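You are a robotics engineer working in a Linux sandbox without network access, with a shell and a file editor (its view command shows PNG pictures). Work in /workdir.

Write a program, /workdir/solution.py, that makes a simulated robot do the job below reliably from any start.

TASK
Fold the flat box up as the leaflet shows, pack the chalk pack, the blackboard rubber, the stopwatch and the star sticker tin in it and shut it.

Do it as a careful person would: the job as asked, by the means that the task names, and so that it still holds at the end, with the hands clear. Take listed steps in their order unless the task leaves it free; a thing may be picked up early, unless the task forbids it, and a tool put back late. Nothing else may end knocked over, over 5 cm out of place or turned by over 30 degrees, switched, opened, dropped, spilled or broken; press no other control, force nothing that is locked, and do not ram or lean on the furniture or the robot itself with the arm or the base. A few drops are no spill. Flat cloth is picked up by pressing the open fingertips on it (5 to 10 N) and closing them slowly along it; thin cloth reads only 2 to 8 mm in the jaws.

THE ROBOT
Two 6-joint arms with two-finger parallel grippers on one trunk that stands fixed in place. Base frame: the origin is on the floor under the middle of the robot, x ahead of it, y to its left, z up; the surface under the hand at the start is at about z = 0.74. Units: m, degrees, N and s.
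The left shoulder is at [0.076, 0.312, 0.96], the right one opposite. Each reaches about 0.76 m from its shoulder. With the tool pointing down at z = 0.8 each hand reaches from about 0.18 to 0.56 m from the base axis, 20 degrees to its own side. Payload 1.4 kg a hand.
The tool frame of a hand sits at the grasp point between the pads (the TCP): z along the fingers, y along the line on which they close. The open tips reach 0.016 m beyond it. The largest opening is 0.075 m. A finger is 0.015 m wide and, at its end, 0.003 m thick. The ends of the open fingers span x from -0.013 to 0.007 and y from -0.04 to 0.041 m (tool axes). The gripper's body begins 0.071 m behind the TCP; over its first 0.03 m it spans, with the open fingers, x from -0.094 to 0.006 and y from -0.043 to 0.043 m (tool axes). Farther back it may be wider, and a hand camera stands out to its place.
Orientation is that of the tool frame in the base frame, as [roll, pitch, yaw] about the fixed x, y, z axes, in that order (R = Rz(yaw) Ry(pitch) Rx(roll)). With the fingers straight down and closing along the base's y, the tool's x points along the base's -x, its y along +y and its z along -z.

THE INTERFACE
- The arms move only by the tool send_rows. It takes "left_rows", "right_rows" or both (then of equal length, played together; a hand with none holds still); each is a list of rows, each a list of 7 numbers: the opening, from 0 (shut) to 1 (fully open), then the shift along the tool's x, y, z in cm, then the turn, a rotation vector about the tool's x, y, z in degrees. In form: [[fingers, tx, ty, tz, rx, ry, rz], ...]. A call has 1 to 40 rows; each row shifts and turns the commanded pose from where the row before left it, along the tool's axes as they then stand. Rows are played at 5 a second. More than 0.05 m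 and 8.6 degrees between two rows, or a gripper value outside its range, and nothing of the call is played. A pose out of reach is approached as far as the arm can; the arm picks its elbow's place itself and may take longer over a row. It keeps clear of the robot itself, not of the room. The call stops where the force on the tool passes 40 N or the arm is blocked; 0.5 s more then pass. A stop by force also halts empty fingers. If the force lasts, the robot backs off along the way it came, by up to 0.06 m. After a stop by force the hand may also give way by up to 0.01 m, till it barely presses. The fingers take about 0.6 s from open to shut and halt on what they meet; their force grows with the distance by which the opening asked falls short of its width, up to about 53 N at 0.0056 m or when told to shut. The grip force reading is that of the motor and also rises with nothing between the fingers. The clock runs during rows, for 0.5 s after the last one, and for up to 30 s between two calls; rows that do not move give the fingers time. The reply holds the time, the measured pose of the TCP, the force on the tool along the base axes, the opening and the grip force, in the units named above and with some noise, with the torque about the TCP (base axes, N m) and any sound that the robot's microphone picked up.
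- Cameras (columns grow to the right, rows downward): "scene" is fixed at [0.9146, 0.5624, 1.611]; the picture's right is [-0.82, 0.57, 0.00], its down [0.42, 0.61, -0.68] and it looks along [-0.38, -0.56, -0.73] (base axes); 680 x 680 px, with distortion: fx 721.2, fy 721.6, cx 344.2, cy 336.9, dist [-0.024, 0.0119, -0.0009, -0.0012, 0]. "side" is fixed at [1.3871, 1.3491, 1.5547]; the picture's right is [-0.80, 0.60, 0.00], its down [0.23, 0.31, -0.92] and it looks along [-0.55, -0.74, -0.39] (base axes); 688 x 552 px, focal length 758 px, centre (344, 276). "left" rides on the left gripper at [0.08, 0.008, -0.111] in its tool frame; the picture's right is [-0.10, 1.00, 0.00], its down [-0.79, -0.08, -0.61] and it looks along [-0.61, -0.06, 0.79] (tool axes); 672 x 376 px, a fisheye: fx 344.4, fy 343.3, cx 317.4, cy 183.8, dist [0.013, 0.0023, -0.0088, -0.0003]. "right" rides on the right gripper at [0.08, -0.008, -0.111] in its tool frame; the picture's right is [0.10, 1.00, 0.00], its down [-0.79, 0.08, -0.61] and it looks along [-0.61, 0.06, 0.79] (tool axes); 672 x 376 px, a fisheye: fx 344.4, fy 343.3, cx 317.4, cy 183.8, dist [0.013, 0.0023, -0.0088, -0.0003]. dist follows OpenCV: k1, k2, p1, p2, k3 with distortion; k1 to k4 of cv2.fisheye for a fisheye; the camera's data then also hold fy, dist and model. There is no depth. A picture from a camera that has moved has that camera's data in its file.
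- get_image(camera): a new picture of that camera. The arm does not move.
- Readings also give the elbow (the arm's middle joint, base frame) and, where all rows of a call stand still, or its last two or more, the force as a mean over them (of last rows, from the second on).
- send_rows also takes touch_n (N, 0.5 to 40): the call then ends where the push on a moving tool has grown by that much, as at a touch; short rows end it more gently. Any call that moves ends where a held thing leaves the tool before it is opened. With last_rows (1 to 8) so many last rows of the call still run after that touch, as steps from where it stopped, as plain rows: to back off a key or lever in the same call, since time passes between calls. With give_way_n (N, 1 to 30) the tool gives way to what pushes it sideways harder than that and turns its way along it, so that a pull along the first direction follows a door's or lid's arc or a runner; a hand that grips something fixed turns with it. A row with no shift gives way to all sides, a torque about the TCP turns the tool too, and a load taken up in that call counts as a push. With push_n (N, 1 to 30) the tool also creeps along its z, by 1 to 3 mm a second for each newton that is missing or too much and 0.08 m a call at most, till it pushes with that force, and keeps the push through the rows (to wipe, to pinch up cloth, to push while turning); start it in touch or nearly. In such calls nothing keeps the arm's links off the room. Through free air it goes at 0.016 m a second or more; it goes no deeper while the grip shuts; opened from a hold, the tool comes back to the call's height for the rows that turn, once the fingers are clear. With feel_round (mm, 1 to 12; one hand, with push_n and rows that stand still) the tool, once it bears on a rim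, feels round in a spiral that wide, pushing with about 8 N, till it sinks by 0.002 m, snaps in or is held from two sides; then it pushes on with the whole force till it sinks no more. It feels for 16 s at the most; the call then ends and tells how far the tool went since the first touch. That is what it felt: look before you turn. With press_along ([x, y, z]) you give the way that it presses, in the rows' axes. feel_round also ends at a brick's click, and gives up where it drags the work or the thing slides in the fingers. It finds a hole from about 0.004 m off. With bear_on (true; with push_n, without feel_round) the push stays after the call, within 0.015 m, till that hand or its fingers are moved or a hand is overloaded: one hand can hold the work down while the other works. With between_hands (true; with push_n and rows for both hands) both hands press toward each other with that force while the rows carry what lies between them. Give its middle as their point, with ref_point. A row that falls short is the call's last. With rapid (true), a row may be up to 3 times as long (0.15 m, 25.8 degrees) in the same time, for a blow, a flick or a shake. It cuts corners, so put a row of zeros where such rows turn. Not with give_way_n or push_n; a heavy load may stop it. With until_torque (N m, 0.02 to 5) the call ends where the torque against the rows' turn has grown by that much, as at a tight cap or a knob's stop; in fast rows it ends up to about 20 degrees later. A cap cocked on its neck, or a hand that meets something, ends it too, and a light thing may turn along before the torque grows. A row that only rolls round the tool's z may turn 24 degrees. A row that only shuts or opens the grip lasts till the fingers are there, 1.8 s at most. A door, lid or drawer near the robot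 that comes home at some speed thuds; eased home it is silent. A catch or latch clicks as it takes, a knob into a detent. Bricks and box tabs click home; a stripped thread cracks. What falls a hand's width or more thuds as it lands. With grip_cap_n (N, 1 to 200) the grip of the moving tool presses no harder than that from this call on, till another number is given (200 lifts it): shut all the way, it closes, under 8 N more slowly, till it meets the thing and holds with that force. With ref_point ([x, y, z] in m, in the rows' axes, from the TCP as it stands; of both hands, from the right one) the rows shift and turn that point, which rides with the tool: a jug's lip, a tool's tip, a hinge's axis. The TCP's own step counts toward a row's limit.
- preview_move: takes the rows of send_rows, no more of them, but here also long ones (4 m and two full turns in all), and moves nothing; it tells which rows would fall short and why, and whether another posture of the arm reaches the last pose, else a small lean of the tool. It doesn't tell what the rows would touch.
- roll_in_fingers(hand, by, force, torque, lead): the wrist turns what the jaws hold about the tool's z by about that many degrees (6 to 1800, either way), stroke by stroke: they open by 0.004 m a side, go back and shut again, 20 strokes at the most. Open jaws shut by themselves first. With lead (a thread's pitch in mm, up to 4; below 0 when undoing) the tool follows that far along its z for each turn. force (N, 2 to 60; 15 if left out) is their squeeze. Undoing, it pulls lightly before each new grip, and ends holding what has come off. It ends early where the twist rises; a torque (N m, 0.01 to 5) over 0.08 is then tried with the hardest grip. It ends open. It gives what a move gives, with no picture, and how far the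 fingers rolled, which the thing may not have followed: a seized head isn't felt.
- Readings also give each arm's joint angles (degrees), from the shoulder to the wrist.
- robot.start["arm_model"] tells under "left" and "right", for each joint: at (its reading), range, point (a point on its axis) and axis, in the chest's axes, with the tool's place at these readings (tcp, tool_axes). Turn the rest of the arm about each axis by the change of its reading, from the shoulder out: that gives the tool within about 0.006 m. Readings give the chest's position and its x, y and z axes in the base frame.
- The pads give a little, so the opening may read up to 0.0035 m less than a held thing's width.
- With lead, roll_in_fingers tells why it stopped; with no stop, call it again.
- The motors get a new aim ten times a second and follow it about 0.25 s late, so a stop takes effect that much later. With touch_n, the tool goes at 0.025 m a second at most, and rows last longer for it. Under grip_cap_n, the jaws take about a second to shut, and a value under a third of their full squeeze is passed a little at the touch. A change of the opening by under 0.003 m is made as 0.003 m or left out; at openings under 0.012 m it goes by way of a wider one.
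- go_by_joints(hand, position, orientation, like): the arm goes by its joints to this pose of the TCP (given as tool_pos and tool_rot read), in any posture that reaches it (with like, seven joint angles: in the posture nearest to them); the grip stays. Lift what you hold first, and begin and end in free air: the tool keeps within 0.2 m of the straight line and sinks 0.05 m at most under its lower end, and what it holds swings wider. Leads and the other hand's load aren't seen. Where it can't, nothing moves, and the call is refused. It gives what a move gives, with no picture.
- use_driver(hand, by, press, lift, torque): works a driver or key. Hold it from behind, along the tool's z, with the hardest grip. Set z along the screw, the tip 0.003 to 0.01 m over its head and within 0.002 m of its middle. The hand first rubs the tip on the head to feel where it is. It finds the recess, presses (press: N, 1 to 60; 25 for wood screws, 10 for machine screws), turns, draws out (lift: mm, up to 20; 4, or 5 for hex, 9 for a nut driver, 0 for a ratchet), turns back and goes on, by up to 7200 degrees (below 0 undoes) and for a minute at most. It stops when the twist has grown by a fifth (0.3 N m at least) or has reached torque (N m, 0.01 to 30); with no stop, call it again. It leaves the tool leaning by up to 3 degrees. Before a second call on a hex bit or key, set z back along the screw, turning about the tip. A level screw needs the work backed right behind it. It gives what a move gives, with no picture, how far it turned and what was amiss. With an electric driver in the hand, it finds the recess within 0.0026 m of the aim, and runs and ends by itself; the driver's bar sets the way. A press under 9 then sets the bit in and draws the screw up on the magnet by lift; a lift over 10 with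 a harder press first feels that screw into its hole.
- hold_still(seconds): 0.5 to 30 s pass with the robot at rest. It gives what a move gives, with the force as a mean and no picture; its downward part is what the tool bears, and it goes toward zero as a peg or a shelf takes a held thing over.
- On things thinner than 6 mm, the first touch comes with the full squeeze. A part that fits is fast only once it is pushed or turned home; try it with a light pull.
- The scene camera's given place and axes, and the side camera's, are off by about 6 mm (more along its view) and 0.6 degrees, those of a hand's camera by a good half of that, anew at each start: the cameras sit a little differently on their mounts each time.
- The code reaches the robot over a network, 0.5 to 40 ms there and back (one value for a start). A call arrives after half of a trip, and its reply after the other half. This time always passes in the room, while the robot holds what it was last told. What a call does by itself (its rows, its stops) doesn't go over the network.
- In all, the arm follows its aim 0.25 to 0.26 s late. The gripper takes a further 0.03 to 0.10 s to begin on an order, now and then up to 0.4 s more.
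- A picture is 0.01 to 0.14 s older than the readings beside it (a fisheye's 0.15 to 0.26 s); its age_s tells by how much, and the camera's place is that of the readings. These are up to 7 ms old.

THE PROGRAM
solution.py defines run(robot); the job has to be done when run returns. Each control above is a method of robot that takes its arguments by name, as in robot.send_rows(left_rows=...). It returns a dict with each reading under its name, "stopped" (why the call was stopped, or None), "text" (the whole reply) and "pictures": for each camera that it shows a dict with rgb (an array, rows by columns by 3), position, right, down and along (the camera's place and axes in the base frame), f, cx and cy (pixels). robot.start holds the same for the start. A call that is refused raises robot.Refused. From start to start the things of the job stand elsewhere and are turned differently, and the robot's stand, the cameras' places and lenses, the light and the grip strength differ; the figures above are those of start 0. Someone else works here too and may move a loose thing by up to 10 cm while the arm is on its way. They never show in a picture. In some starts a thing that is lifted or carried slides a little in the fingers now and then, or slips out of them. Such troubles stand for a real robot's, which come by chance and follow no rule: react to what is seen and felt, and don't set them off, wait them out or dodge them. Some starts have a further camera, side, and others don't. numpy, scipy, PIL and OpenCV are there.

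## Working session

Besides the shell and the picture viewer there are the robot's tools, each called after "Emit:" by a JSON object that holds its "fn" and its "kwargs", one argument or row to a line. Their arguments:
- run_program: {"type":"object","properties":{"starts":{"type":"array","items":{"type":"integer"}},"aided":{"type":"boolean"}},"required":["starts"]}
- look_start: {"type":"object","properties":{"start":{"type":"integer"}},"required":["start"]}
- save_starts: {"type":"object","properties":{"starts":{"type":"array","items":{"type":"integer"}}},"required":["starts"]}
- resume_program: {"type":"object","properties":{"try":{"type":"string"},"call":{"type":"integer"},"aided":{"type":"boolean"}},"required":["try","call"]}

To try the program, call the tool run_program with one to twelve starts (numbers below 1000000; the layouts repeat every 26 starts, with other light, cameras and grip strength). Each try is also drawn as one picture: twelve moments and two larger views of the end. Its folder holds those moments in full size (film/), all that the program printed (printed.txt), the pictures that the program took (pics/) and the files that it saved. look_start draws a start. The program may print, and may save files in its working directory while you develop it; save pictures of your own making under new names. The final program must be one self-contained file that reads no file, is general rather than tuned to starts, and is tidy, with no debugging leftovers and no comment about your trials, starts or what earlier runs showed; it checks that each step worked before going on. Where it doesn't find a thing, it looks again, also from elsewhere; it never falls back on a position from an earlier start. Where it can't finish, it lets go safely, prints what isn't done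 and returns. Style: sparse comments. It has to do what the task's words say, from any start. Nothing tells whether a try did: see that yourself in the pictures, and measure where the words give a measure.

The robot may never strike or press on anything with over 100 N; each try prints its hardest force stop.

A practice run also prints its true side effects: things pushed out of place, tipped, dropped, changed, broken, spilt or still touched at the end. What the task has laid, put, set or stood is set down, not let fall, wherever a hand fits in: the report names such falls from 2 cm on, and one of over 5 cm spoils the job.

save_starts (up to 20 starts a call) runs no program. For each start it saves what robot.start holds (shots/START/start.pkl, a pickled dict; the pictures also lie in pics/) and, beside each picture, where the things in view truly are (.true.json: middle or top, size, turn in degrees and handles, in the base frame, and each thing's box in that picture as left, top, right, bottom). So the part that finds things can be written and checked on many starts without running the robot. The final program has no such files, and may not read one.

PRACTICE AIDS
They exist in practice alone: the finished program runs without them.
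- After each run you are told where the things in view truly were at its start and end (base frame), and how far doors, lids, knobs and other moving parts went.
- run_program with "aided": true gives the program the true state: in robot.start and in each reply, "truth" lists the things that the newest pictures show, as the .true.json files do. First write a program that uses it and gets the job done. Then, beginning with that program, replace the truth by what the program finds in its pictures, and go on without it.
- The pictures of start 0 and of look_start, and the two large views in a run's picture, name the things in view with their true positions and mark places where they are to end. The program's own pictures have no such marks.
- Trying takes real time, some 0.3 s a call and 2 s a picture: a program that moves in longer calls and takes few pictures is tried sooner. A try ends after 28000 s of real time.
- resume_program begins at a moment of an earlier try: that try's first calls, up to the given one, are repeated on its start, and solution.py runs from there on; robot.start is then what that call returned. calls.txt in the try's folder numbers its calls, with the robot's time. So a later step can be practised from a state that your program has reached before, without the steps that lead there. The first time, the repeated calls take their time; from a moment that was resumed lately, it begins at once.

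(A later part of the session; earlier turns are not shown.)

View /workdir/v/ends.png

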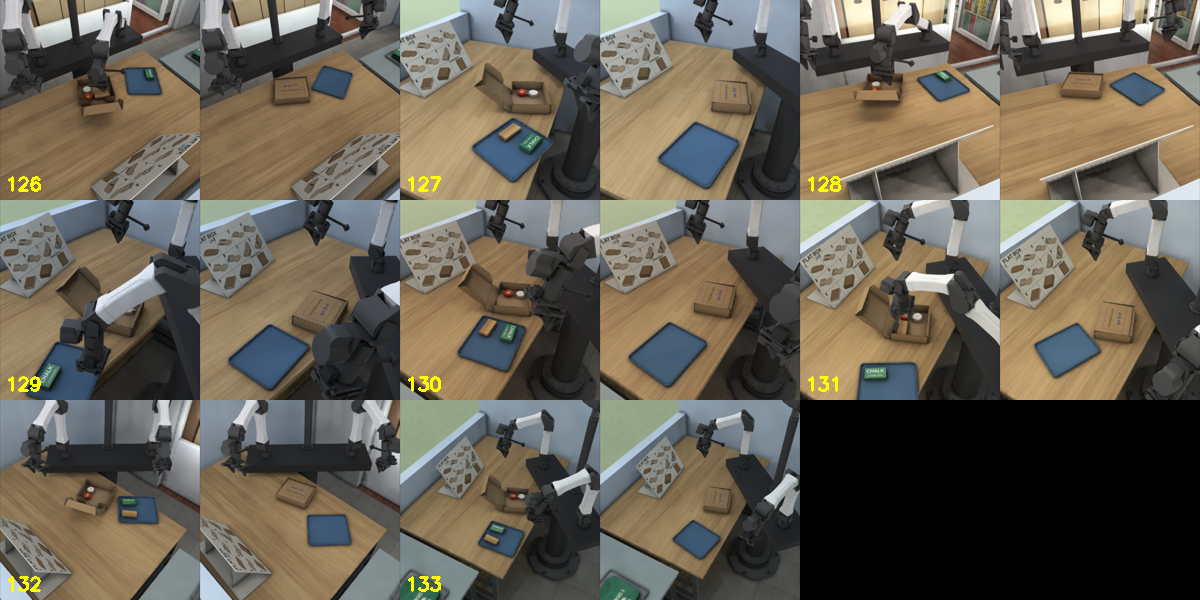

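Emit:
{"fn": "run_program", "kwargs": {
  "starts": [134,135,136,137,138,139,140,150]
}}

```text
start 134: the program ran to its end; ended at 1191 s after 817 calls; force stops 0; side effects: none; picture: runs/112_start134/film.png
truly, at the start (base frame, m): flat box middle [0.355, -0.053, 0.741], turned -115.0 degrees; chalk pack middle [0.675, 0.255, 0.754], turned -88.0 degrees; flat box inside top [0.356, -0.054, 0.743], turned -115.0 degrees; blackboard rubber middle [0.582, 0.256, 0.754], turned -95.0 degrees; stopwatch middle [0.673, 0.142, 0.753], turned -81.0 degrees; star sticker tin middle [0.578, 0.146, 0.753], turned -106.0 degrees; flat box front wall middle [0.254, -0.006, 0.741], turned to -0.0 degrees (shut 90.0, open 0.0); flat box wall top middle [0.229, 0.005, 0.741], turned to -0.0 degrees (shut 90.0, open 0.0); flat box inner wall middle [0.204, 0.017, 0.741], turned to -0.0 degrees (shut 90.0, open 0.0); flat box right front ear middle [0.2, -0.12, 0.741], turned to -0.0 degrees (shut 90.0, open 0.0); flat box right side middle [0.302, -0.168, 0.741], turned to 0.0 degrees (shut 90.0, open 0.0); flat box left front ear middle [0.306, 0.108, 0.741], turned to -0.0 degrees (shut 90.0, open 0.0); flat box left side middle [0.408, 0.061, 0.741], turned to 0.0 degrees (shut 90.0, open 0.0); flat box back wall middle [0.456, -0.1, 0.741], turned to -0.0 degrees (shut 90.0, open 0.0); flat box right back ear middle [0.402, -0.214, 0.741], turned to 0.0 degrees (shut 90.0, open 0.0); flat box left back ear middle [0.508, 0.014, 0.741], turned to 0.0 degrees (shut 90.0, open 0.0)
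truly, at the end (base frame, m): flat box middle [0.358, -0.1, 0.741], turned -125.0 degrees; chalk pack middle [0.675, 0.255, 0.754], turned -88.0 degrees; flat box inside top [0.359, -0.101, 0.743], turned -125.0 degrees; blackboard rubber middle [0.582, 0.256, 0.754], turned -95.0 degrees; stopwatch middle [0.673, 0.142, 0.753], turned -81.0 degrees; star sticker tin middle [0.578, 0.146, 0.753], turned -106.0 degrees; flat box right lid wing middle [0.441, -0.282, 0.845], turned to 75.7 degrees (shut 90.0, open 0.0); flat box right back ear middle [0.384, -0.208, 0.766], turned to 90.1 degrees (shut 90.0, open 0.0); flat box lid flap middle [0.568, -0.246, 0.9], turned to 0.0 degrees (shut 90.0, open 0.0); flat box lid middle [0.508, -0.205, 0.829], turned to 5.3 degrees (shut 90.0, open 0.0); flat box right side middle [0.3, -0.183, 0.766], turned to 90.2 degrees (shut 90.0, open 0.0); flat box back wall middle [0.445, -0.16, 0.757], turned to 38.9 degrees (shut 90.0, open 0.0); flat box right front ear middle [0.248, -0.111, 0.766], turned to 89.6 degrees (shut 90.0, open 0.0); flat box left back ear middle [0.469, -0.087, 0.766], turned to 89.9 degrees (shut 90.0, open 0.0); flat box wall top middle [0.289, -0.052, 0.791], turned to 82.6 degrees (shut 90.0, open 0.0); flat box left lid wing middle [0.576, -0.111, 0.832], turned to 1.2 degrees (shut 90.0, open 0.0)
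truly, parts that move: flat box front wall turns from 90 (shut) to 0 (open) degrees: -0 at the start, -1 to 90.5 on the way, 89.5 at the end; flat box wall top turns from 90 (shut) to 0 (open) degrees: -0 at the start, -0.1 to 98.5 on the way, 82.6 at the end; flat box inner wall turns from 90 (shut) to 0 (open) degrees: -0 at the start, -0 to 110.5 on the way, 96.5 at the end; flat box right front ear turns from 90 (shut) to 0 (open) degrees: -0 at the start, -46.7 to 139.8 on the way, 89.6 at the end; flat box right side turns from 90 (shut) to 0 (open) degrees: 0 at the start, 0 to 151.2 on the way, 90.2 at the end; flat box left front ear turns from 90 (shut) to 0 (open) degrees: -0 at the start, -77.7 to 140.3 on the way, 89.6 at the end; flat box left side turns from 90 (shut) to 0 (open) degrees: 0 at the start, 0 to 160.5 on the way, 90.1 at the end; flat box back wall turns from 90 (shut) to 0 (open) degrees: -0 at the start, -2.2 to 41.8 on the way, 38.9 at the end
Stuck at: folding in the right wing. Not done: folding its lid, packing it, shutting it.

start 135: the program ran to its end; ended at 1692 s after 1197 calls; force stops 0; side effects: none; picture: runs/112_start135/film.png
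truly, at the start (base frame, m): flat box middle [0.289, -0.128, 0.741], turned -140.0 degrees; chalk pack middle [0.524, 0.028, 0.754], turned 48.0 degrees; flat box inside top [0.29, -0.13, 0.743], turned -140.0 degrees; blackboard rubber middle [0.591, -0.037, 0.754], turned 41.0 degrees; stopwatch middle [0.603, 0.108, 0.753], turned 55.0 degrees; star sticker tin middle [0.669, 0.04, 0.753], turned 30.0 degrees; flat box back wall middle [0.36, -0.214, 0.741], turned to -0.0 degrees (shut 90.0, open 0.0); flat box left side middle [0.386, -0.048, 0.741], turned to 0.0 degrees (shut 90.0, open 0.0); flat box front wall middle [0.218, -0.043, 0.741], turned to -0.0 degrees (shut 90.0, open 0.0); flat box right side middle [0.192, -0.209, 0.741], turned to 0.0 degrees (shut 90.0, open 0.0); flat box left back ear middle [0.457, -0.133, 0.741], turned to 0.0 degrees (shut 90.0, open 0.0); flat box wall top middle [0.2, -0.021, 0.741], turned to -0.0 degrees (shut 90.0, open 0.0); flat box right back ear middle [0.263, -0.294, 0.741], turned to 0.0 degrees (shut 90.0, open 0.0); flat box left front ear middle [0.314, 0.039, 0.741], turned to -0.0 degrees (shut 90.0, open 0.0); flat box inner wall middle [0.183, 0.0, 0.741], turned to -0.0 degrees (shut 90.0, open 0.0); flat box right front ear middle [0.12, -0.122, 0.741], turned to -0.0 degrees (shut 90.0, open 0.0)
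truly, at the end (base frame, m): flat box middle [0.343, -0.099, 0.741], turned -111.0 degrees; chalk pack middle [0.331, -0.052, 0.753], turned -111.0 degrees; flat box inside top [0.344, -0.1, 0.743], turned -111.0 degrees; blackboard rubber middle [0.39, -0.076, 0.753], turned -110.0 degrees; stopwatch middle [0.3, -0.131, 0.752], turned -45.0 degrees; star sticker tin middle [0.357, -0.155, 0.752], turned -49.0 degrees; flat box right back ear middle [0.393, -0.199, 0.766], turned to 89.9 degrees (shut 90.0, open 0.0); flat box right side middle [0.306, -0.194, 0.766], turned to 89.5 degrees (shut 90.0, open 0.0); flat box right lid wing middle [0.309, -0.191, 0.768], turned to 87.8 degrees (shut 90.0, open 0.0); flat box back wall middle [0.423, -0.131, 0.766], turned to 90.4 degrees (shut 90.0, open 0.0); flat box right front ear middle [0.239, -0.137, 0.766], turned to 89.6 degrees (shut 90.0, open 0.0); flat box lid middle [0.347, -0.101, 0.787], turned to 92.1 degrees (shut 90.0, open 0.0); flat box wall top middle [0.265, -0.069, 0.791], turned to 84.3 degrees (shut 90.0, open 0.0); flat box lid flap middle [0.274, -0.073, 0.764], turned to 97.5 degrees (shut 90.0, open 0.0); flat box inner wall middle [0.268, -0.07, 0.767], turned to 94.8 degrees (shut 90.0, open 0.0); flat box front wall middle [0.262, -0.068, 0.766], turned to 89.4 degrees (shut 90.0, open 0.0)
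truly, parts that move: flat box back wall turns from 90 (shut) to 0 (open) degrees: -0 at the start, -2.2 to 90.5 on the way, 90.4 at the end; flat box left side turns from 90 (shut) to 0 (open) degrees: 0 at the start, 0 to 160.9 on the way, 90.1 at the end; flat box front wall turns from 90 (shut) to 0 (open) degrees: -0 at the start, -1.3 to 90.6 on the way, 89.4 at the end; flat box right side turns from 90 (shut) to 0 (open) degrees: 0 at the start, 0 to 147.9 on the way, 89.5 at the end; flat box left back ear turns from 90 (shut) to 0 (open) degrees: 0 at the start, -78.9 to 153.4 on the way, 90.8 at the end; flat box wall top turns from 90 (shut) to 0 (open) degrees: -0 at the start, -0.1 to 98.6 on the way, 84.3 at the end; flat box right back ear turns from 90 (shut) to 0 (open) degrees: 0 at the start, -33.5 to 151.4 on the way, 89.9 at the end; flat box left front ear turns from 90 (shut) to 0 (open) degrees: -0 at the start, -78.9 to 139.1 on the way, 89.6 at the end
The box is folded, packed and shut.

start 136: the program ran to its end; ended at 1600 s after 1190 calls; force stops 0; side effects: none; picture: runs/112_start136/film.png
truly, at the start (base frame, m): flat box middle [0.339, -0.198, 0.741], turned -73.0 degrees; chalk pack middle [0.557, 0.215, 0.754], turned -90.0 degrees; flat box inside top [0.341, -0.198, 0.743], turned -73.0 degrees; blackboard rubber middle [0.464, 0.218, 0.754], turned -97.0 degrees; stopwatch middle [0.551, 0.102, 0.753], turned -83.0 degrees; star sticker tin middle [0.456, 0.109, 0.753], turned -108.0 degrees; flat box left side middle [0.302, -0.078, 0.741], turned to 0.0 degrees (shut 90.0, open 0.0); flat box left front ear middle [0.194, -0.111, 0.741], turned to 0.0 degrees (shut 90.0, open 0.0);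 flat box front wall middle [0.233, -0.231, 0.741], turned to 0.0 degrees (shut 90.0, open 0.0); flat box left back ear middle [0.408, -0.045, 0.741], turned to 0.0 degrees (shut 90.0, open 0.0); flat box back wall middle [0.445, -0.165, 0.741], turned to 0.0 degrees (shut 90.0, open 0.0); flat box wall top middle [0.206, -0.24, 0.741], turned to -0.0 degrees (shut 90.0, open 0.0); flat box inner wall middle [0.18, -0.248, 0.741], turned to -0.0 degrees (shut 90.0, open 0.0); flat box right side middle [0.376, -0.319, 0.741], turned to 0.0 degrees (shut 90.0, open 0.0); flat box right front ear middle [0.269, -0.352, 0.742], turned to 0.0 degrees (shut 90.0, open 0.0); flat box left lid wing middle [0.515, -0.022, 0.741], turned to 0.0 degrees (shut 90.0, open 0.0)
truly, at the end (base frame, m): flat box middle [0.338, -0.089, 0.741], turned -116.0 degrees; chalk pack middle [0.332, -0.038, 0.753], turned 65.0 degrees; flat box inside top [0.34, -0.089, 0.743], turned -116.0 degrees; blackboard rubber middle [0.389, -0.073, 0.753], turned 65.0 degrees; stopwatch middle [0.298, -0.126, 0.752], turned -74.0 degrees; star sticker tin middle [0.349, -0.152, 0.752], turned 131.0 degrees; flat box right back ear middle [0.38, -0.192, 0.766], turned to 90.0 degrees (shut 90.0, open 0.0); flat box right side middle [0.294, -0.18, 0.766], turned to 90.0 degrees (shut 90.0, open 0.0); flat box right lid wing middle [0.297, -0.177, 0.768], turned to 87.9 degrees (shut 90.0, open 0.0); flat box back wall middle [0.416, -0.127, 0.766], turned to 90.3 degrees (shut 90.0, open 0.0); flat box lid middle [0.342, -0.091, 0.787], turned to 92.1 degrees (shut 90.0, open 0.0); flat box right front ear middle [0.232, -0.117, 0.766], turned to 89.6 degrees (shut 90.0, open 0.0); desk things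 tray middle [0.506, 0.174, 0.746], turned -93.0 degrees; flat box wall top middle [0.263, -0.052, 0.791], turned to 81.2 degrees (shut 90.0, open 0.0); flat box lid flap middle [0.273, -0.057, 0.764], turned to 98.1 degrees (shut 90.0, open 0.0); flat box inner wall middle [0.267, -0.054, 0.767], turned to 97.9 degrees (shut 90.0, open 0.0)
truly, parts that move: flat box left side turns from 90 (shut) to 0 (open) degrees: 0 at the start, 0 to 160.2 on the way, 90.1 at the end; flat box left front ear turns from 90 (shut) to 0 (open) degrees: 0 at the start, -76.6 to 140.4 on the way, 89.6 at the end; flat box front wall turns from 90 (shut) to 0 (open) degrees: 0 at the start, -2.3 to 90.6 on the way, 89.5 at the end; flat box left back ear turns from 90 (shut) to 0 (open) degrees: 0 at the start, -76.6 to 152.5 on the way, 90 at the end; flat box back wall turns from 90 (shut) to 0 (open) degrees: 0 at the start, -0.1 to 90.5 on the way, 90.3 at the end; flat box wall top turns from 90 (shut) to 0 (open) degrees: -0 at the start, -0.1 to 98.5 on the way, 81.2 at the end; flat box inner wall turns from 90 (shut) to 0 (open) degrees: -0 at the start, -0 to 110.1 on the way, 97.9 at the end; flat box right side turns from 90 (shut) to 0 (open) degrees: 0 at the start, 0 to 152.9 on the way, 90 at the end
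The box is folded, packed and shut.

start 137: the program ran to its end; ended at 1607 s after 1148 calls; force stops 0; side effects: none; picture: runs/112_start137/film.png
truly, at the start (base frame, m): flat box middle [0.325, -0.154, 0.741], turned -119.0 degrees; chalk pack middle [0.546, 0.146, 0.754], turned 79.0 degrees; flat box inside top [0.326, -0.155, 0.743], turned -119.0 degrees; blackboard rubber middle [0.637, 0.126, 0.754], turned 72.0 degrees; stopwatch middle [0.571, 0.256, 0.753], turned 86.0 degrees; star sticker tin middle [0.663, 0.233, 0.753], turned 61.0 degrees; flat box front wall middle [0.227, -0.1, 0.741], turned to -0.0 degrees (shut 90.0, open 0.0); flat box wall top middle [0.203, -0.087, 0.741], turned to -0.0 degrees (shut 90.0, open 0.0); flat box left front ear middle [0.287, 0.011, 0.741], turned to -0.0 degrees (shut 90.0, open 0.0); flat box inner wall middle [0.179, -0.074, 0.741], turned to -0.0 degrees (shut 90.0, open 0.0); flat box left side middle [0.385, -0.043, 0.741], turned to 0.0 degrees (shut 90.0, open 0.0); flat box right front ear middle [0.165, -0.21, 0.741], turned to -0.0 degrees (shut 90.0, open 0.0); flat box right side middle [0.264, -0.264, 0.741], turned to 0.0 degrees (shut 90.0, open 0.0); flat box back wall middle [0.422, -0.207, 0.741], turned to -0.0 degrees (shut 90.0, open 0.0); flat box left back ear middle [0.482, -0.097, 0.741], turned to 0.0 degrees (shut 90.0, open 0.0); flat box right back ear middle [0.361, -0.318, 0.741], turned to 0.0 degrees (shut 90.0, open 0.0)
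truly, at the end (base frame, m): flat box middle [0.363, -0.101, 0.741], turned -117.0 degrees; chalk pack middle [0.35, -0.059, 0.753], turned 62.0 degrees; flat box inside top [0.364, -0.102, 0.743], turned -117.0 degrees; blackboard rubber middle [0.413, -0.079, 0.753], turned -117.0 degrees; stopwatch middle [0.308, -0.131, 0.752], turned 83.0 degrees; star sticker tin middle [0.372, -0.164, 0.752], turned -14.0 degrees; flat box right back ear middle [0.402, -0.205, 0.766], turned to 90.0 degrees (shut 90.0, open 0.0); flat box right side middle [0.316, -0.191, 0.766], turned to 89.9 degrees (shut 90.0, open 0.0); flat box right lid wing middle [0.32, -0.189, 0.768], turned to 87.9 degrees (shut 90.0, open 0.0); flat box back wall middle [0.439, -0.141, 0.766], turned to 90.3 degrees (shut 90.0, open 0.0); flat box lid middle [0.367, -0.103, 0.787], turned to 92.1 degrees (shut 90.0, open 0.0); flat box right front ear middle [0.255, -0.127, 0.766], turned to 89.6 degrees (shut 90.0, open 0.0); flat box wall top middle [0.289, -0.062, 0.791], turned to 82.6 degrees (shut 90.0, open 0.0); desk things tray middle [0.612, 0.184, 0.746], turned 77.0 degrees; flat box lid flap middle [0.298, -0.067, 0.764], turned to 97.6 degrees (shut 90.0, open 0.0); flat box inner wall middle [0.292, -0.064, 0.767], turned to 96.5 degrees (shut 90.0, open 0.0)
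truly, parts that move: flat box front wall turns from 90 (shut) to 0 (open) degrees: -0 at the start, -1.6 to 90.6 on the way, 89.5 at the end; flat box wall top turns from 90 (shut) to 0 (open) degrees: -0 at the start, -0.1 to 98.5 on the way, 82.6 at the end; flat box left front ear turns from 90 (shut) to 0 (open) degrees: -0 at the start, -76.8 to 139 on the way, 89.6 at the end; flat box inner wall turns from 90 (shut) to 0 (open) degrees: -0 at the start, -0 to 100.3 on the way, 96.5 at the end; flat box left side turns from 90 (shut) to 0 (open) degrees: 0 at the start, 0 to 160.2 on the way, 90.3 at the end; flat box right front ear turns from 90 (shut) to 0 (open) degrees: -0 at the start, -34.9 to 140 on the way, 89.6 at the end; flat box right side turns from 90 (shut) to 0 (open) degrees: 0 at the start, 0 to 148.3 on the way, 89.9 at the end; flat box back wall turns from 90 (shut) to 0 (open) degrees: -0 at the start, -0.5 to 90.5 on the way, 90.3 at the end
The box is folded, packed and shut.

start 138: the program ran to its end; ended at 1463 s after 1049 calls; force stops 0; side effects: none; picture: runs/112_start138/film.png
truly, at the start (base frame, m): flat box middle [0.319, -0.169, 0.741], turned -133.0 degrees; chalk pack middle [0.497, 0.194, 0.754], turned 40.0 degrees; flat box inside top [0.32, -0.17, 0.743], turned -133.0 degrees; blackboard rubber middle [0.554, 0.121, 0.754], turned 33.0 degrees; stopwatch middle [0.587, 0.263, 0.753], turned 47.0 degrees; star sticker tin middle [0.643, 0.186, 0.753], turned 22.0 degrees; flat box front wall middle [0.237, -0.094, 0.741], turned to -0.0 degrees (shut 90.0, open 0.0); flat box wall top middle [0.216, -0.075, 0.741], turned to -0.0 degrees (shut 90.0, open 0.0); flat box inner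 wall middle [0.196, -0.056, 0.741], turned to -0.0 degrees (shut 90.0, open 0.0); flat box left front ear middle [0.321, 0.0, 0.741], turned to -0.0 degrees (shut 90.0, open 0.0); flat box left side middle [0.404, -0.076, 0.741], turned to 0.0 degrees (shut 90.0, open 0.0); flat box right front ear middle [0.15, -0.186, 0.741], turned to -0.0 degrees (shut 90.0, open 0.0); flat box right side middle [0.233, -0.262, 0.741], turned to 0.0 degrees (shut 90.0, open 0.0); flat box back wall middle [0.401, -0.244, 0.741], turned to -0.0 degrees (shut 90.0, open 0.0); flat box left back ear middle [0.485, -0.151, 0.741], turned to 0.0 degrees (shut 90.0, open 0.0); flat box right back ear middle [0.315, -0.337, 0.741], turned to 0.0 degrees (shut 90.0, open 0.0)
truly, at the end (base frame, m): flat box middle [0.338, -0.099, 0.741], turned -118.0 degrees; chalk pack middle [0.329, -0.05, 0.753], turned 63.0 degrees; flat box inside top [0.34, -0.1, 0.743], turned -118.0 degrees; blackboard rubber middle [0.392, -0.075, 0.753], turned -118.0 degrees; stopwatch middle [0.294, -0.129, 0.752], turned -108.0 degrees; star sticker tin middle [0.343, -0.16, 0.752], turned -52.0 degrees; flat box right back ear middle [0.376, -0.204, 0.766], turned to 90.7 degrees (shut 90.0, open 0.0); flat box right side middle [0.29, -0.189, 0.766], turned to 90.0 degrees (shut 90.0, open 0.0); flat box right lid wing middle [0.294, -0.186, 0.768], turned to 87.9 degrees (shut 90.0, open 0.0); flat box back wall middle [0.414, -0.14, 0.766], turned to 90.4 degrees (shut 90.0, open 0.0); flat box lid middle [0.342, -0.102, 0.787], turned to 92.1 degrees (shut 90.0, open 0.0); flat box right front ear middle [0.231, -0.123, 0.766], turned to 89.6 degrees (shut 90.0, open 0.0); desk things tray middle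 [0.567, 0.187, 0.746], turned 37.0 degrees; leaflet middle [0.711, -0.422, 0.873], turned -117.0 degrees; flat box wall top middle [0.265, -0.06, 0.791], turned to 82.4 degrees (shut 90.0, open 0.0); flat box lid flap middle [0.274, -0.065, 0.764], turned to 97.6 degrees (shut 90.0, open 0.0)
truly, parts that move: flat box front wall turns from 90 (shut) to 0 (open) degrees: -0 at the start, -1.5 to 90.6 on the way, 89.5 at the end; flat box wall top turns from 90 (shut) to 0 (open) degrees: -0 at the start, -0.2 to 98.4 on the way, 82.4 at the end; flat box inner wall turns from 90 (shut) to 0 (open) degrees: -0 at the start, -0.1 to 109.9 on the way, 96.7 at the end; flat box left front ear turns from 90 (shut) to 0 (open) degrees: -0 at the start, -76.9 to 139.1 on the way, 89.6 at the end; flat box left side turns from 90 (shut) to 0 (open) degrees: 0 at the start, 0 to 160.3 on the way, 90.1 at the end; flat box right front ear turns from 90 (shut) to 0 (open) degrees: -0 at the start, -70.7 to 139.6 on the way, 89.6 at the end; flat box right side turns from 90 (shut) to 0 (open) degrees: 0 at the start, 0 to 158.4 on the way, 90 at the end; flat box back wall turns from 90 (shut) to 0 (open) degrees: -0 at the start, -0 to 90.5 on the way, 90.4 at the end
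The box is folded, packed and shut.

start 139: the program ran to its end; ended at 1629 s after 1196 calls; force stops 0; side effects: none; picture: runs/112_start139/film.png
truly, at the start (base frame, m): flat box middle [0.369, -0.242, 0.741], turned -133.0 degrees; chalk pack middle [0.542, 0.071, 0.754], turned 49.0 degrees; flat box inside top [0.371, -0.243, 0.743], turned -133.0 degrees; blackboard rubber middle [0.611, 0.008, 0.754], turned 42.0 degrees; stopwatch middle [0.62, 0.154, 0.753], turned 56.0 degrees; star sticker tin middle [0.687, 0.087, 0.753], turned 31.0 degrees; flat box front wall middle [0.288, -0.166, 0.741], turned to -0.0 degrees (shut 90.0, open 0.0); flat box wall top middle [0.267, -0.147, 0.741], turned to -0.0 degrees (shut 90.0, open 0.0); flat box inner wall middle [0.247, -0.129, 0.741], turned to -0.0 degrees (shut 90.0, open 0.0); flat box right side middle [0.284, -0.335, 0.741], turned to 0.0 degrees (shut 90.0, open 0.0); flat box right front ear middle [0.201, -0.258, 0.741], turned to -0.0 degrees (shut 90.0, open 0.0); flat box left side middle [0.455, -0.149, 0.741], turned to 0.0 degrees (shut 90.0, open 0.0); flat box left front ear middle [0.372, -0.073, 0.741], turned to -0.0 degrees (shut 90.0, open 0.0); flat box back wall middle [0.451, -0.317, 0.741], turned to -0.0 degrees (shut 90.0, open 0.0); flat box right back ear middle [0.365, -0.409, 0.741], turned to 0.0 degrees (shut 90.0, open 0.0); flat box left back ear middle [0.536, -0.224, 0.741], turned to 0.0 degrees (shut 90.0, open 0.0)
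truly, at the end (base frame, m): flat box middle [0.358, -0.09, 0.741], turned -116.0 degrees; chalk pack middle [0.348, -0.044, 0.753], turned -115.0 degrees; flat box inside top [0.36, -0.091, 0.743], turned -116.0 degrees; blackboard rubber middle [0.406, -0.069, 0.753], turned -116.0 degrees; stopwatch middle [0.309, -0.122, 0.752], turned -12.0 degrees; star sticker tin middle [0.365, -0.153, 0.752], turned -105.0 degrees; flat box right back ear middle [0.401, -0.193, 0.766], turned to 90.1 degrees (shut 90.0, open 0.0); flat box right side middle [0.314, -0.181, 0.766], turned to 90.0 degrees (shut 90.0, open 0.0); flat box right lid wing middle [0.318, -0.179, 0.768], turned to 87.9 degrees (shut 90.0, open 0.0); flat box back wall middle [0.436, -0.128, 0.766], turned to 90.4 degrees (shut 90.0, open 0.0); flat box lid middle [0.362, -0.092, 0.787], turned to 92.1 degrees (shut 90.0, open 0.0); flat box right front ear middle [0.252, -0.119, 0.766], turned to 89.6 degrees (shut 90.0, open 0.0); flat box wall top middle [0.283, -0.054, 0.791], turned to 83.2 degrees (shut 90.0, open 0.0); flat box lid flap middle [0.293, -0.058, 0.764], turned to 97.7 degrees (shut 90.0, open 0.0); flat box inner wall middle [0.287, -0.055, 0.767], turned to 95.9 degrees (shut 90.0, open 0.0); flat box front wall middle [0.28, -0.052, 0.766], turned to 89.5 degrees (shut 90.0, open 0.0)
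truly, parts that move: flat box front wall turns from 90 (shut) to 0 (open) degrees: -0 at the start, -0.2 to 90.5 on the way, 89.5 at the end; flat box wall top turns from 90 (shut) to 0 (open) degrees: -0 at the start, -0.1 to 98.3 on the way, 83.2 at the end; flat box inner wall turns from 90 (shut) to 0 (open) degrees: -0 at the start, -0 to 100.5 on the way, 95.9 at the end; flat box right side turns from 90 (shut) to 0 (open) degrees: 0 at the start, 0 to 158.6 on the way, 90 at the end; flat box right front ear turns from 90 (shut) to 0 (open) degrees: -0 at the start, -71.4 to 139.1 on the way, 89.6 at the end; flat box left side turns from 90 (shut) to 0 (open) degrees: 0 at the start, 0 to 160.5 on the way, 90.1 at the end; flat box left front ear turns from 90 (shut) to 0 (open) degrees: -0 at the start, -77.6 to 139.8 on the way, 89.6 at the end; flat box back wall turns from 90 (shut) to 0 (open) degrees: -0 at the start, -2.3 to 90.5 on the way, 90.4 at the end
The box is folded, packed and shut.

start 140: the program ran to its end; ended at 1598 s after 1182 calls; force stops 1, the hardest at 40 N; side effects: none; picture: runs/112_start140/film.png
truly, at the start (base frame, m): flat box middle [0.467, -0.224, 0.741], turned -127.0 degrees; chalk pack middle [0.533, 0.155, 0.754], turned -134.0 degrees; flat box inside top [0.469, -0.225, 0.743], turned -127.0 degrees; blackboard rubber middle [0.468, 0.222, 0.754], turned -141.0 degrees; stopwatch middle [0.45, 0.077, 0.753], turned -127.0 degrees; star sticker tin middle [0.387, 0.148, 0.753], turned -152.0 degrees; desk things tray middle [0.462, 0.155, 0.746], turned -137.0 degrees; flat box inner wall middle [0.335, -0.123, 0.741], turned to -0.0 degrees (shut 90.0, open 0.0); flat box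 wall top middle [0.356, -0.139, 0.741], turned to -0.0 degrees (shut 90.0, open 0.0); flat box front wall middle [0.379, -0.156, 0.741], turned to -0.0 degrees (shut 90.0, open 0.0); flat box right front ear middle [0.301, -0.256, 0.741], turned to -0.0 degrees (shut 90.0, open 0.0); flat box left front ear middle [0.454, -0.055, 0.741], turned to -0.0 degrees (shut 90.0, open 0.0); flat box right side middle [0.391, -0.324, 0.741], turned to 0.0 degrees (shut 90.0, open 0.0); flat box left side middle [0.544, -0.123, 0.741], turned to 0.0 degrees (shut 90.0, open 0.0); flat box back wall middle [0.556, -0.291, 0.741], turned to -0.0 degrees (shut 90.0, open 0.0); flat box right back ear middle [0.479, -0.391, 0.741], turned to 0.0 degrees (shut 90.0, open 0.0)
truly, at the end (base frame, m): flat box middle [0.332, -0.1, 0.741], turned -118.0 degrees; chalk pack middle [0.326, -0.052, 0.753], turned 63.0 degrees; flat box inside top [0.334, -0.1, 0.743], turned -118.0 degrees; blackboard rubber middle [0.38, -0.087, 0.753], turned 62.0 degrees; stopwatch middle [0.289, -0.131, 0.752], turned -26.0 degrees; star sticker tin middle [0.34, -0.16, 0.752], turned 128.0 degrees; flat box right back ear middle [0.371, -0.204, 0.766], turned to 90.0 degrees (shut 90.0, open 0.0); flat box right side middle [0.285, -0.189, 0.766], turned to 90.0 degrees (shut 90.0, open 0.0); flat box right lid wing middle [0.289, -0.187, 0.768], turned to 87.9 degrees (shut 90.0, open 0.0); flat box back wall middle [0.409, -0.14, 0.766], turned to 90.4 degrees (shut 90.0, open 0.0); desk things tray middle [0.464, 0.158, 0.746], turned -136.0 degrees; flat box lid middle [0.337, -0.102, 0.787], turned to 92.1 degrees (shut 90.0, open 0.0); flat box right front ear middle [0.225, -0.124, 0.766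], turned to 89.6 degrees (shut 90.0, open 0.0); flat box wall top middle [0.259, -0.061, 0.791], turned to 82.5 degrees (shut 90.0, open 0.0); flat box lid flap middle [0.268, -0.065, 0.764], turned to 97.4 degrees (shut 90.0, open 0.0); flat box inner wall middle [0.262, -0.062, 0.767], turned to 96.6 degrees (shut 90.0, open 0.0)
truly, parts that move: flat box inner wall turns from 90 (shut) to 0 (open) degrees: -0 at the start, -0.2 to 110.2 on the way, 96.6 at the end; flat box wall top turns from 90 (shut) to 0 (open) degrees: -0 at the start, -0.2 to 98.4 on the way, 82.5 at the end; flat box front wall turns from 90 (shut) to 0 (open) degrees: -0 at the start, -1 to 90.6 on the way, 89.5 at the end; flat box right front ear turns from 90 (shut) to 0 (open) degrees: -0 at the start, -64.9 to 140.7 on the way, 89.6 at the end; flat box left front ear turns from 90 (shut) to 0 (open) degrees: -0 at the start, -76.8 to 140.2 on the way, 89.6 at the end; flat box right side turns from 90 (shut) to 0 (open) degrees: 0 at the start, 0 to 156.5 on the way, 90 at the end; flat box left side turns from 90 (shut) to 0 (open) degrees: 0 at the start, 0 to 160.2 on the way, 90 at the end; flat box back wall turns from 90 (shut) to 0 (open) degrees: -0 at the start, -2.1 to 90.5 on the way, 90.4 at the end
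The box is folded, packed and shut.

start 150: the program ran to its end; ended at 1587 s after 1199 calls; force stops 2, the hardest at 40 N; side effects: none; picture: runs/112_start150/film.png
truly, at the start (base frame, m): flat box middle [0.368, -0.204, 0.741], turned -157.0 degrees; chalk pack middle [0.61, -0.086, 0.754], turned 104.0 degrees; flat box inside top [0.368, -0.206, 0.743], turned -157.0 degrees; blackboard rubber middle [0.701, -0.066, 0.754], turned 97.0 degrees; stopwatch middle [0.587, 0.025, 0.753], turned 111.0 degrees; star sticker tin middle [0.68, 0.042, 0.753], turned 86.0 degrees; flat box right side middle [0.251, -0.252, 0.741], turned to 0.0 degrees (shut 90.0, open 0.0); flat box right back ear middle [0.294, -0.355, 0.741], turned to 0.0 degrees (shut 90.0, open 0.0); flat box back wall middle [0.41, -0.307, 0.741], turned to -0.0 degrees (shut 90.0, open 0.0); flat box right front ear middle [0.208, -0.148, 0.741], turned to -0.0 degrees (shut 90.0, open 0.0); flat box front wall middle [0.325, -0.101, 0.741], turned to -0.0 degrees (shut 90.0, open 0.0); flat box wall top middle [0.314, -0.076, 0.741], turned to -0.0 degrees (shut 90.0, open 0.0); flat box inner wall middle [0.304, -0.05, 0.741], turned to -0.0 degrees (shut 90.0, open 0.0); flat box left side middle [0.484, -0.156, 0.741], turned to 0.0 degrees (shut 90.0, open 0.0); flat box right lid wing middle [0.345, -0.452, 0.741], turned to 0.0 degrees (shut 90.0, open 0.0); flat box lid middle [0.451, -0.405, 0.741], turned to 0.0 degrees (shut 90.0, open 0.0)
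truly, at the end (base frame, m): flat box middle [0.345, -0.098, 0.741], turned -118.0 degrees; chalk pack middle [0.337, -0.05, 0.753], turned 64.0 degrees; flat box inside top [0.347, -0.099, 0.743], turned -118.0 degrees; blackboard rubber middle [0.39, -0.087, 0.753], turned 62.0 degrees; stopwatch middle [0.293, -0.128, 0.752], turned 58.0 degrees; star sticker tin middle [0.352, -0.158, 0.752], turned 43.0 degrees; flat box right back ear middle [0.384, -0.203, 0.766], turned to 90.1 degrees (shut 90.0, open 0.0); flat box right side middle [0.297, -0.188, 0.766], turned to 89.8 degrees (shut 90.0, open 0.0); flat box right lid wing middle [0.301, -0.186, 0.768], turned to 87.9 degrees (shut 90.0, open 0.0); flat box back wall middle [0.421, -0.139, 0.766], turned to 90.4 degrees (shut 90.0, open 0.0); flat box lid middle [0.349, -0.1, 0.787], turned to 92.1 degrees (shut 90.0, open 0.0); flat box right front ear middle [0.237, -0.123, 0.766], turned to 89.6 degrees (shut 90.0, open 0.0); flat box wall top middle [0.271, -0.059, 0.791], turned to 85.4 degrees (shut 90.0, open 0.0); flat box lid flap middle [0.281, -0.064, 0.764], turned to 97.6 degrees (shut 90.0, open 0.0); flat box inner wall middle [0.275, -0.061, 0.767], turned to 93.7 degrees (shut 90.0, open 0.0); flat box front wall middle [0.268, -0.057, 0.766], turned to 89.4 degrees (shut 90.0, open 0.0)
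truly, parts that move: flat box right side turns from 90 (shut) to 0 (open) degrees: 0 at the start, 0 to 147.3 on the way, 89.8 at the end; flat box right back ear turns from 90 (shut) to 0 (open) degrees: 0 at the start, -30.5 to 152 on the way, 90.1 at the end; flat box back wall turns from 90 (shut) to 0 (open) degrees: -0 at the start, -0 to 90.5 on the way, 90.4 at the end; flat box right front ear turns from 90 (shut) to 0 (open) degrees: -0 at the start, -30.6 to 139.2 on the way, 89.6 at the end; flat box front wall turns from 90 (shut) to 0 (open) degrees: -0 at the start, -2.2 to 90.7 on the way, 89.4 at the end; flat box wall top turns from 90 (shut) to 0 (open) degrees: -0 at the start, -0.1 to 98.6 on the way, 85.4 at the end; flat box inner wall turns from 90 (shut) to 0 (open) degrees: -0 at the start, -0.1 to 101.3 on the way, 93.7 at the end; flat box left side turns from 90 (shut) to 0 (open) degrees: 0 at the start, 0 to 160.5 on the way, 90.2 at the end
The box is folded, packed and shut.
```

```bash
cd /workdir; ls runs/112_start134/pics | grep png | tail -42 | tr '\n' ' '; awk '$1>590' runs/112_start134/calls.txt | grep -v preview | awk '{printf "%s:%s%s ", $1, substr($4,1,1), int($2-p+.5); p=$2}'
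```

```text
585_right.png 591_left.png 600_scene.png 602_left.png 604_right.png 610_left.png 630_scene.png 632_left.png 634_right.png 640_left.png 659_scene.png 661_left.png 663_right.png 668_scene.png 672_right.png 678_left.png 686_left.png 703_scene.png 705_left.png 707_right.png 713_left.png 730_scene.png 732_left.png 734_right.png 739_scene.png 743_right.png 749_left.png 758_scene.png 760_left.png 762_right.png 770_left.png 787_scene.png 789_left.png 791_right.png 797_left.png 814_scene.png 816_left.png 818_right.png 824_left.png 841_scene.png 843_left.png 845_right.png 591:g931 592:h1 593:g0 594:h1 595:g0 597:s5 599:s2 600:h1 601:g0 603:s2 605:s2 607:s1 609:s3 611:s7 612:h21 614:s3 616:s2 618:s2 619:g0 620:h1 621:g0 622:h1 623:g0 625:s8 627:s2 628:g0 630:s6 631:h1 632:g0 634:s10 636:s7 637:h1 638:g0 640:s7 642:s1 644:s2 645:h1 646:g0 648:s2 650:s2 652:s1 654:s2 656:s2 658:s1 660:s2 662:s1 663:g0 664:h1 665:g0 666:h1 667:g0 669:s3 671:s2 672:h1 673:g0 675:s2 677:s2 679:s1 681:s2 683:s2 685:s1 687:s2 689:s1 690:g0 691:h1 692:g0 693:h1 694:g0 696:s7 698:s2 699:g0 701:s3 702:h1 703:g0 705:s10 707:s2 708:h1 709:g0 711:s2 713:s2 715:s3 717:s2 718:g0 719:h1 720:g0 721:h1 722:g0 724:s3 726:s2 728:s2 729:h1 730:g0 732:s2 734:s2 736:s1 738:s3 740:s2 742:s1 744:s2 746:s1 747:g0 748:h1 749:g0 750:h1 751:g0 753:s3 755:s1 756:h1 757:g0 759:s2 761:s2 763:s1 765:s2 767:s3 769:s1 771:s2 773:s1 774:g0 775:h1 776:g0 777:h1 778:g0 780:s4 782:s2 783:h1 784:g0 786:s2 788:s2 790:s1 792:s2 794:s3 796:s1 798:s2 800:s1 801:g0 802:h1 803:g0 804:h1 805:g0 807:s5 809:s1 811:s3 813:s1 815:s7 817:s2 
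```

View /workdir/runs/112_start134/film.png

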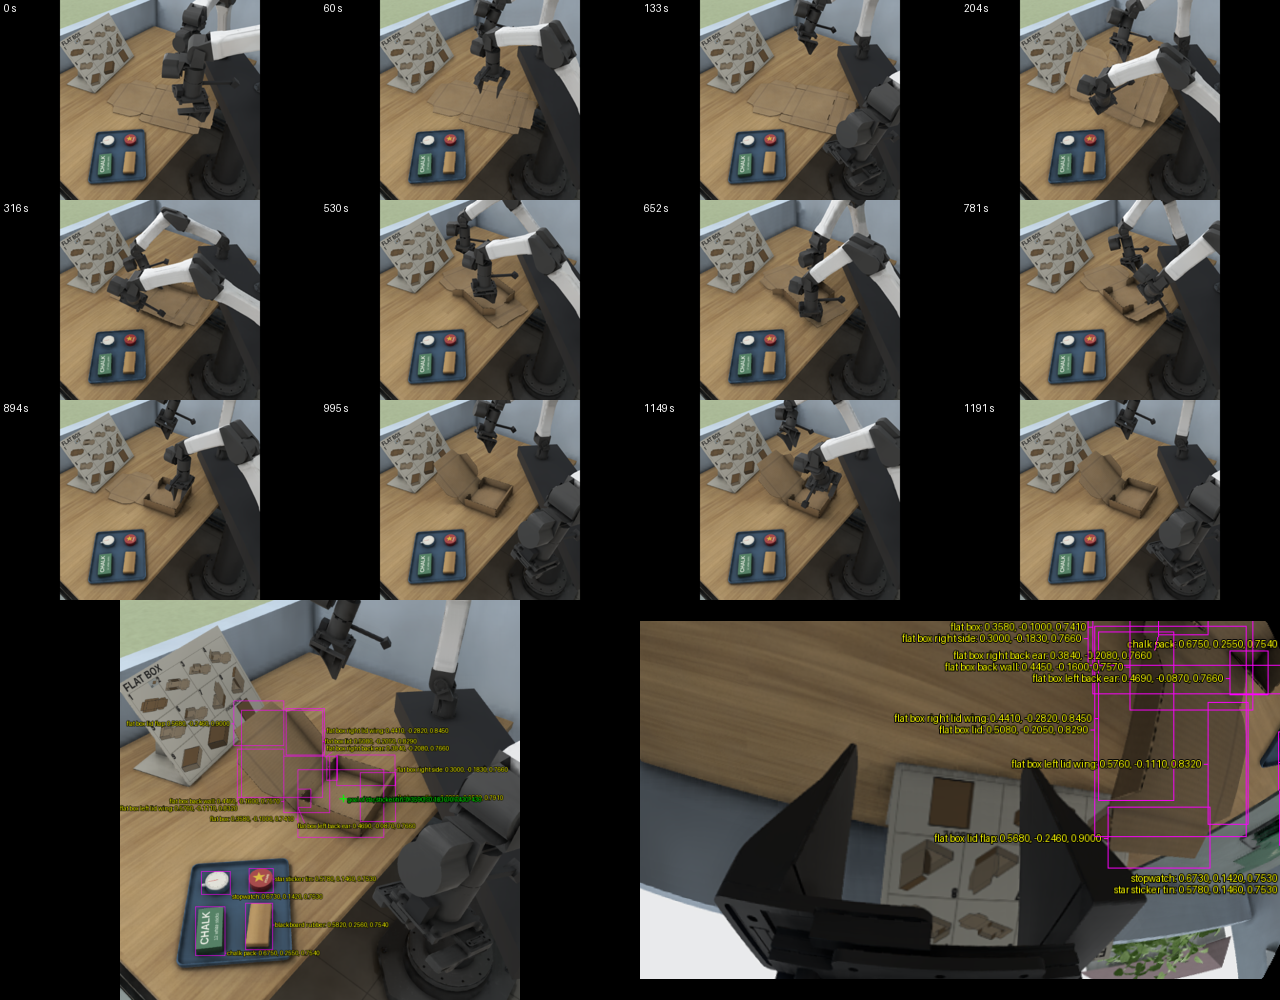

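```bash
cd /workdir && cmp solution.py bak/fin3/solution.py && wc -l solution.py core.py plan.py sight.py job.py fold.py lid.py pack.py main.py
```

```text
  2606 solution.py
   317 core.py
   239 plan.py
   561 sight.py
   285 job.py
   547 fold.py
   282 lid.py
   360 pack.py
    23 main.py
  5220 total
```

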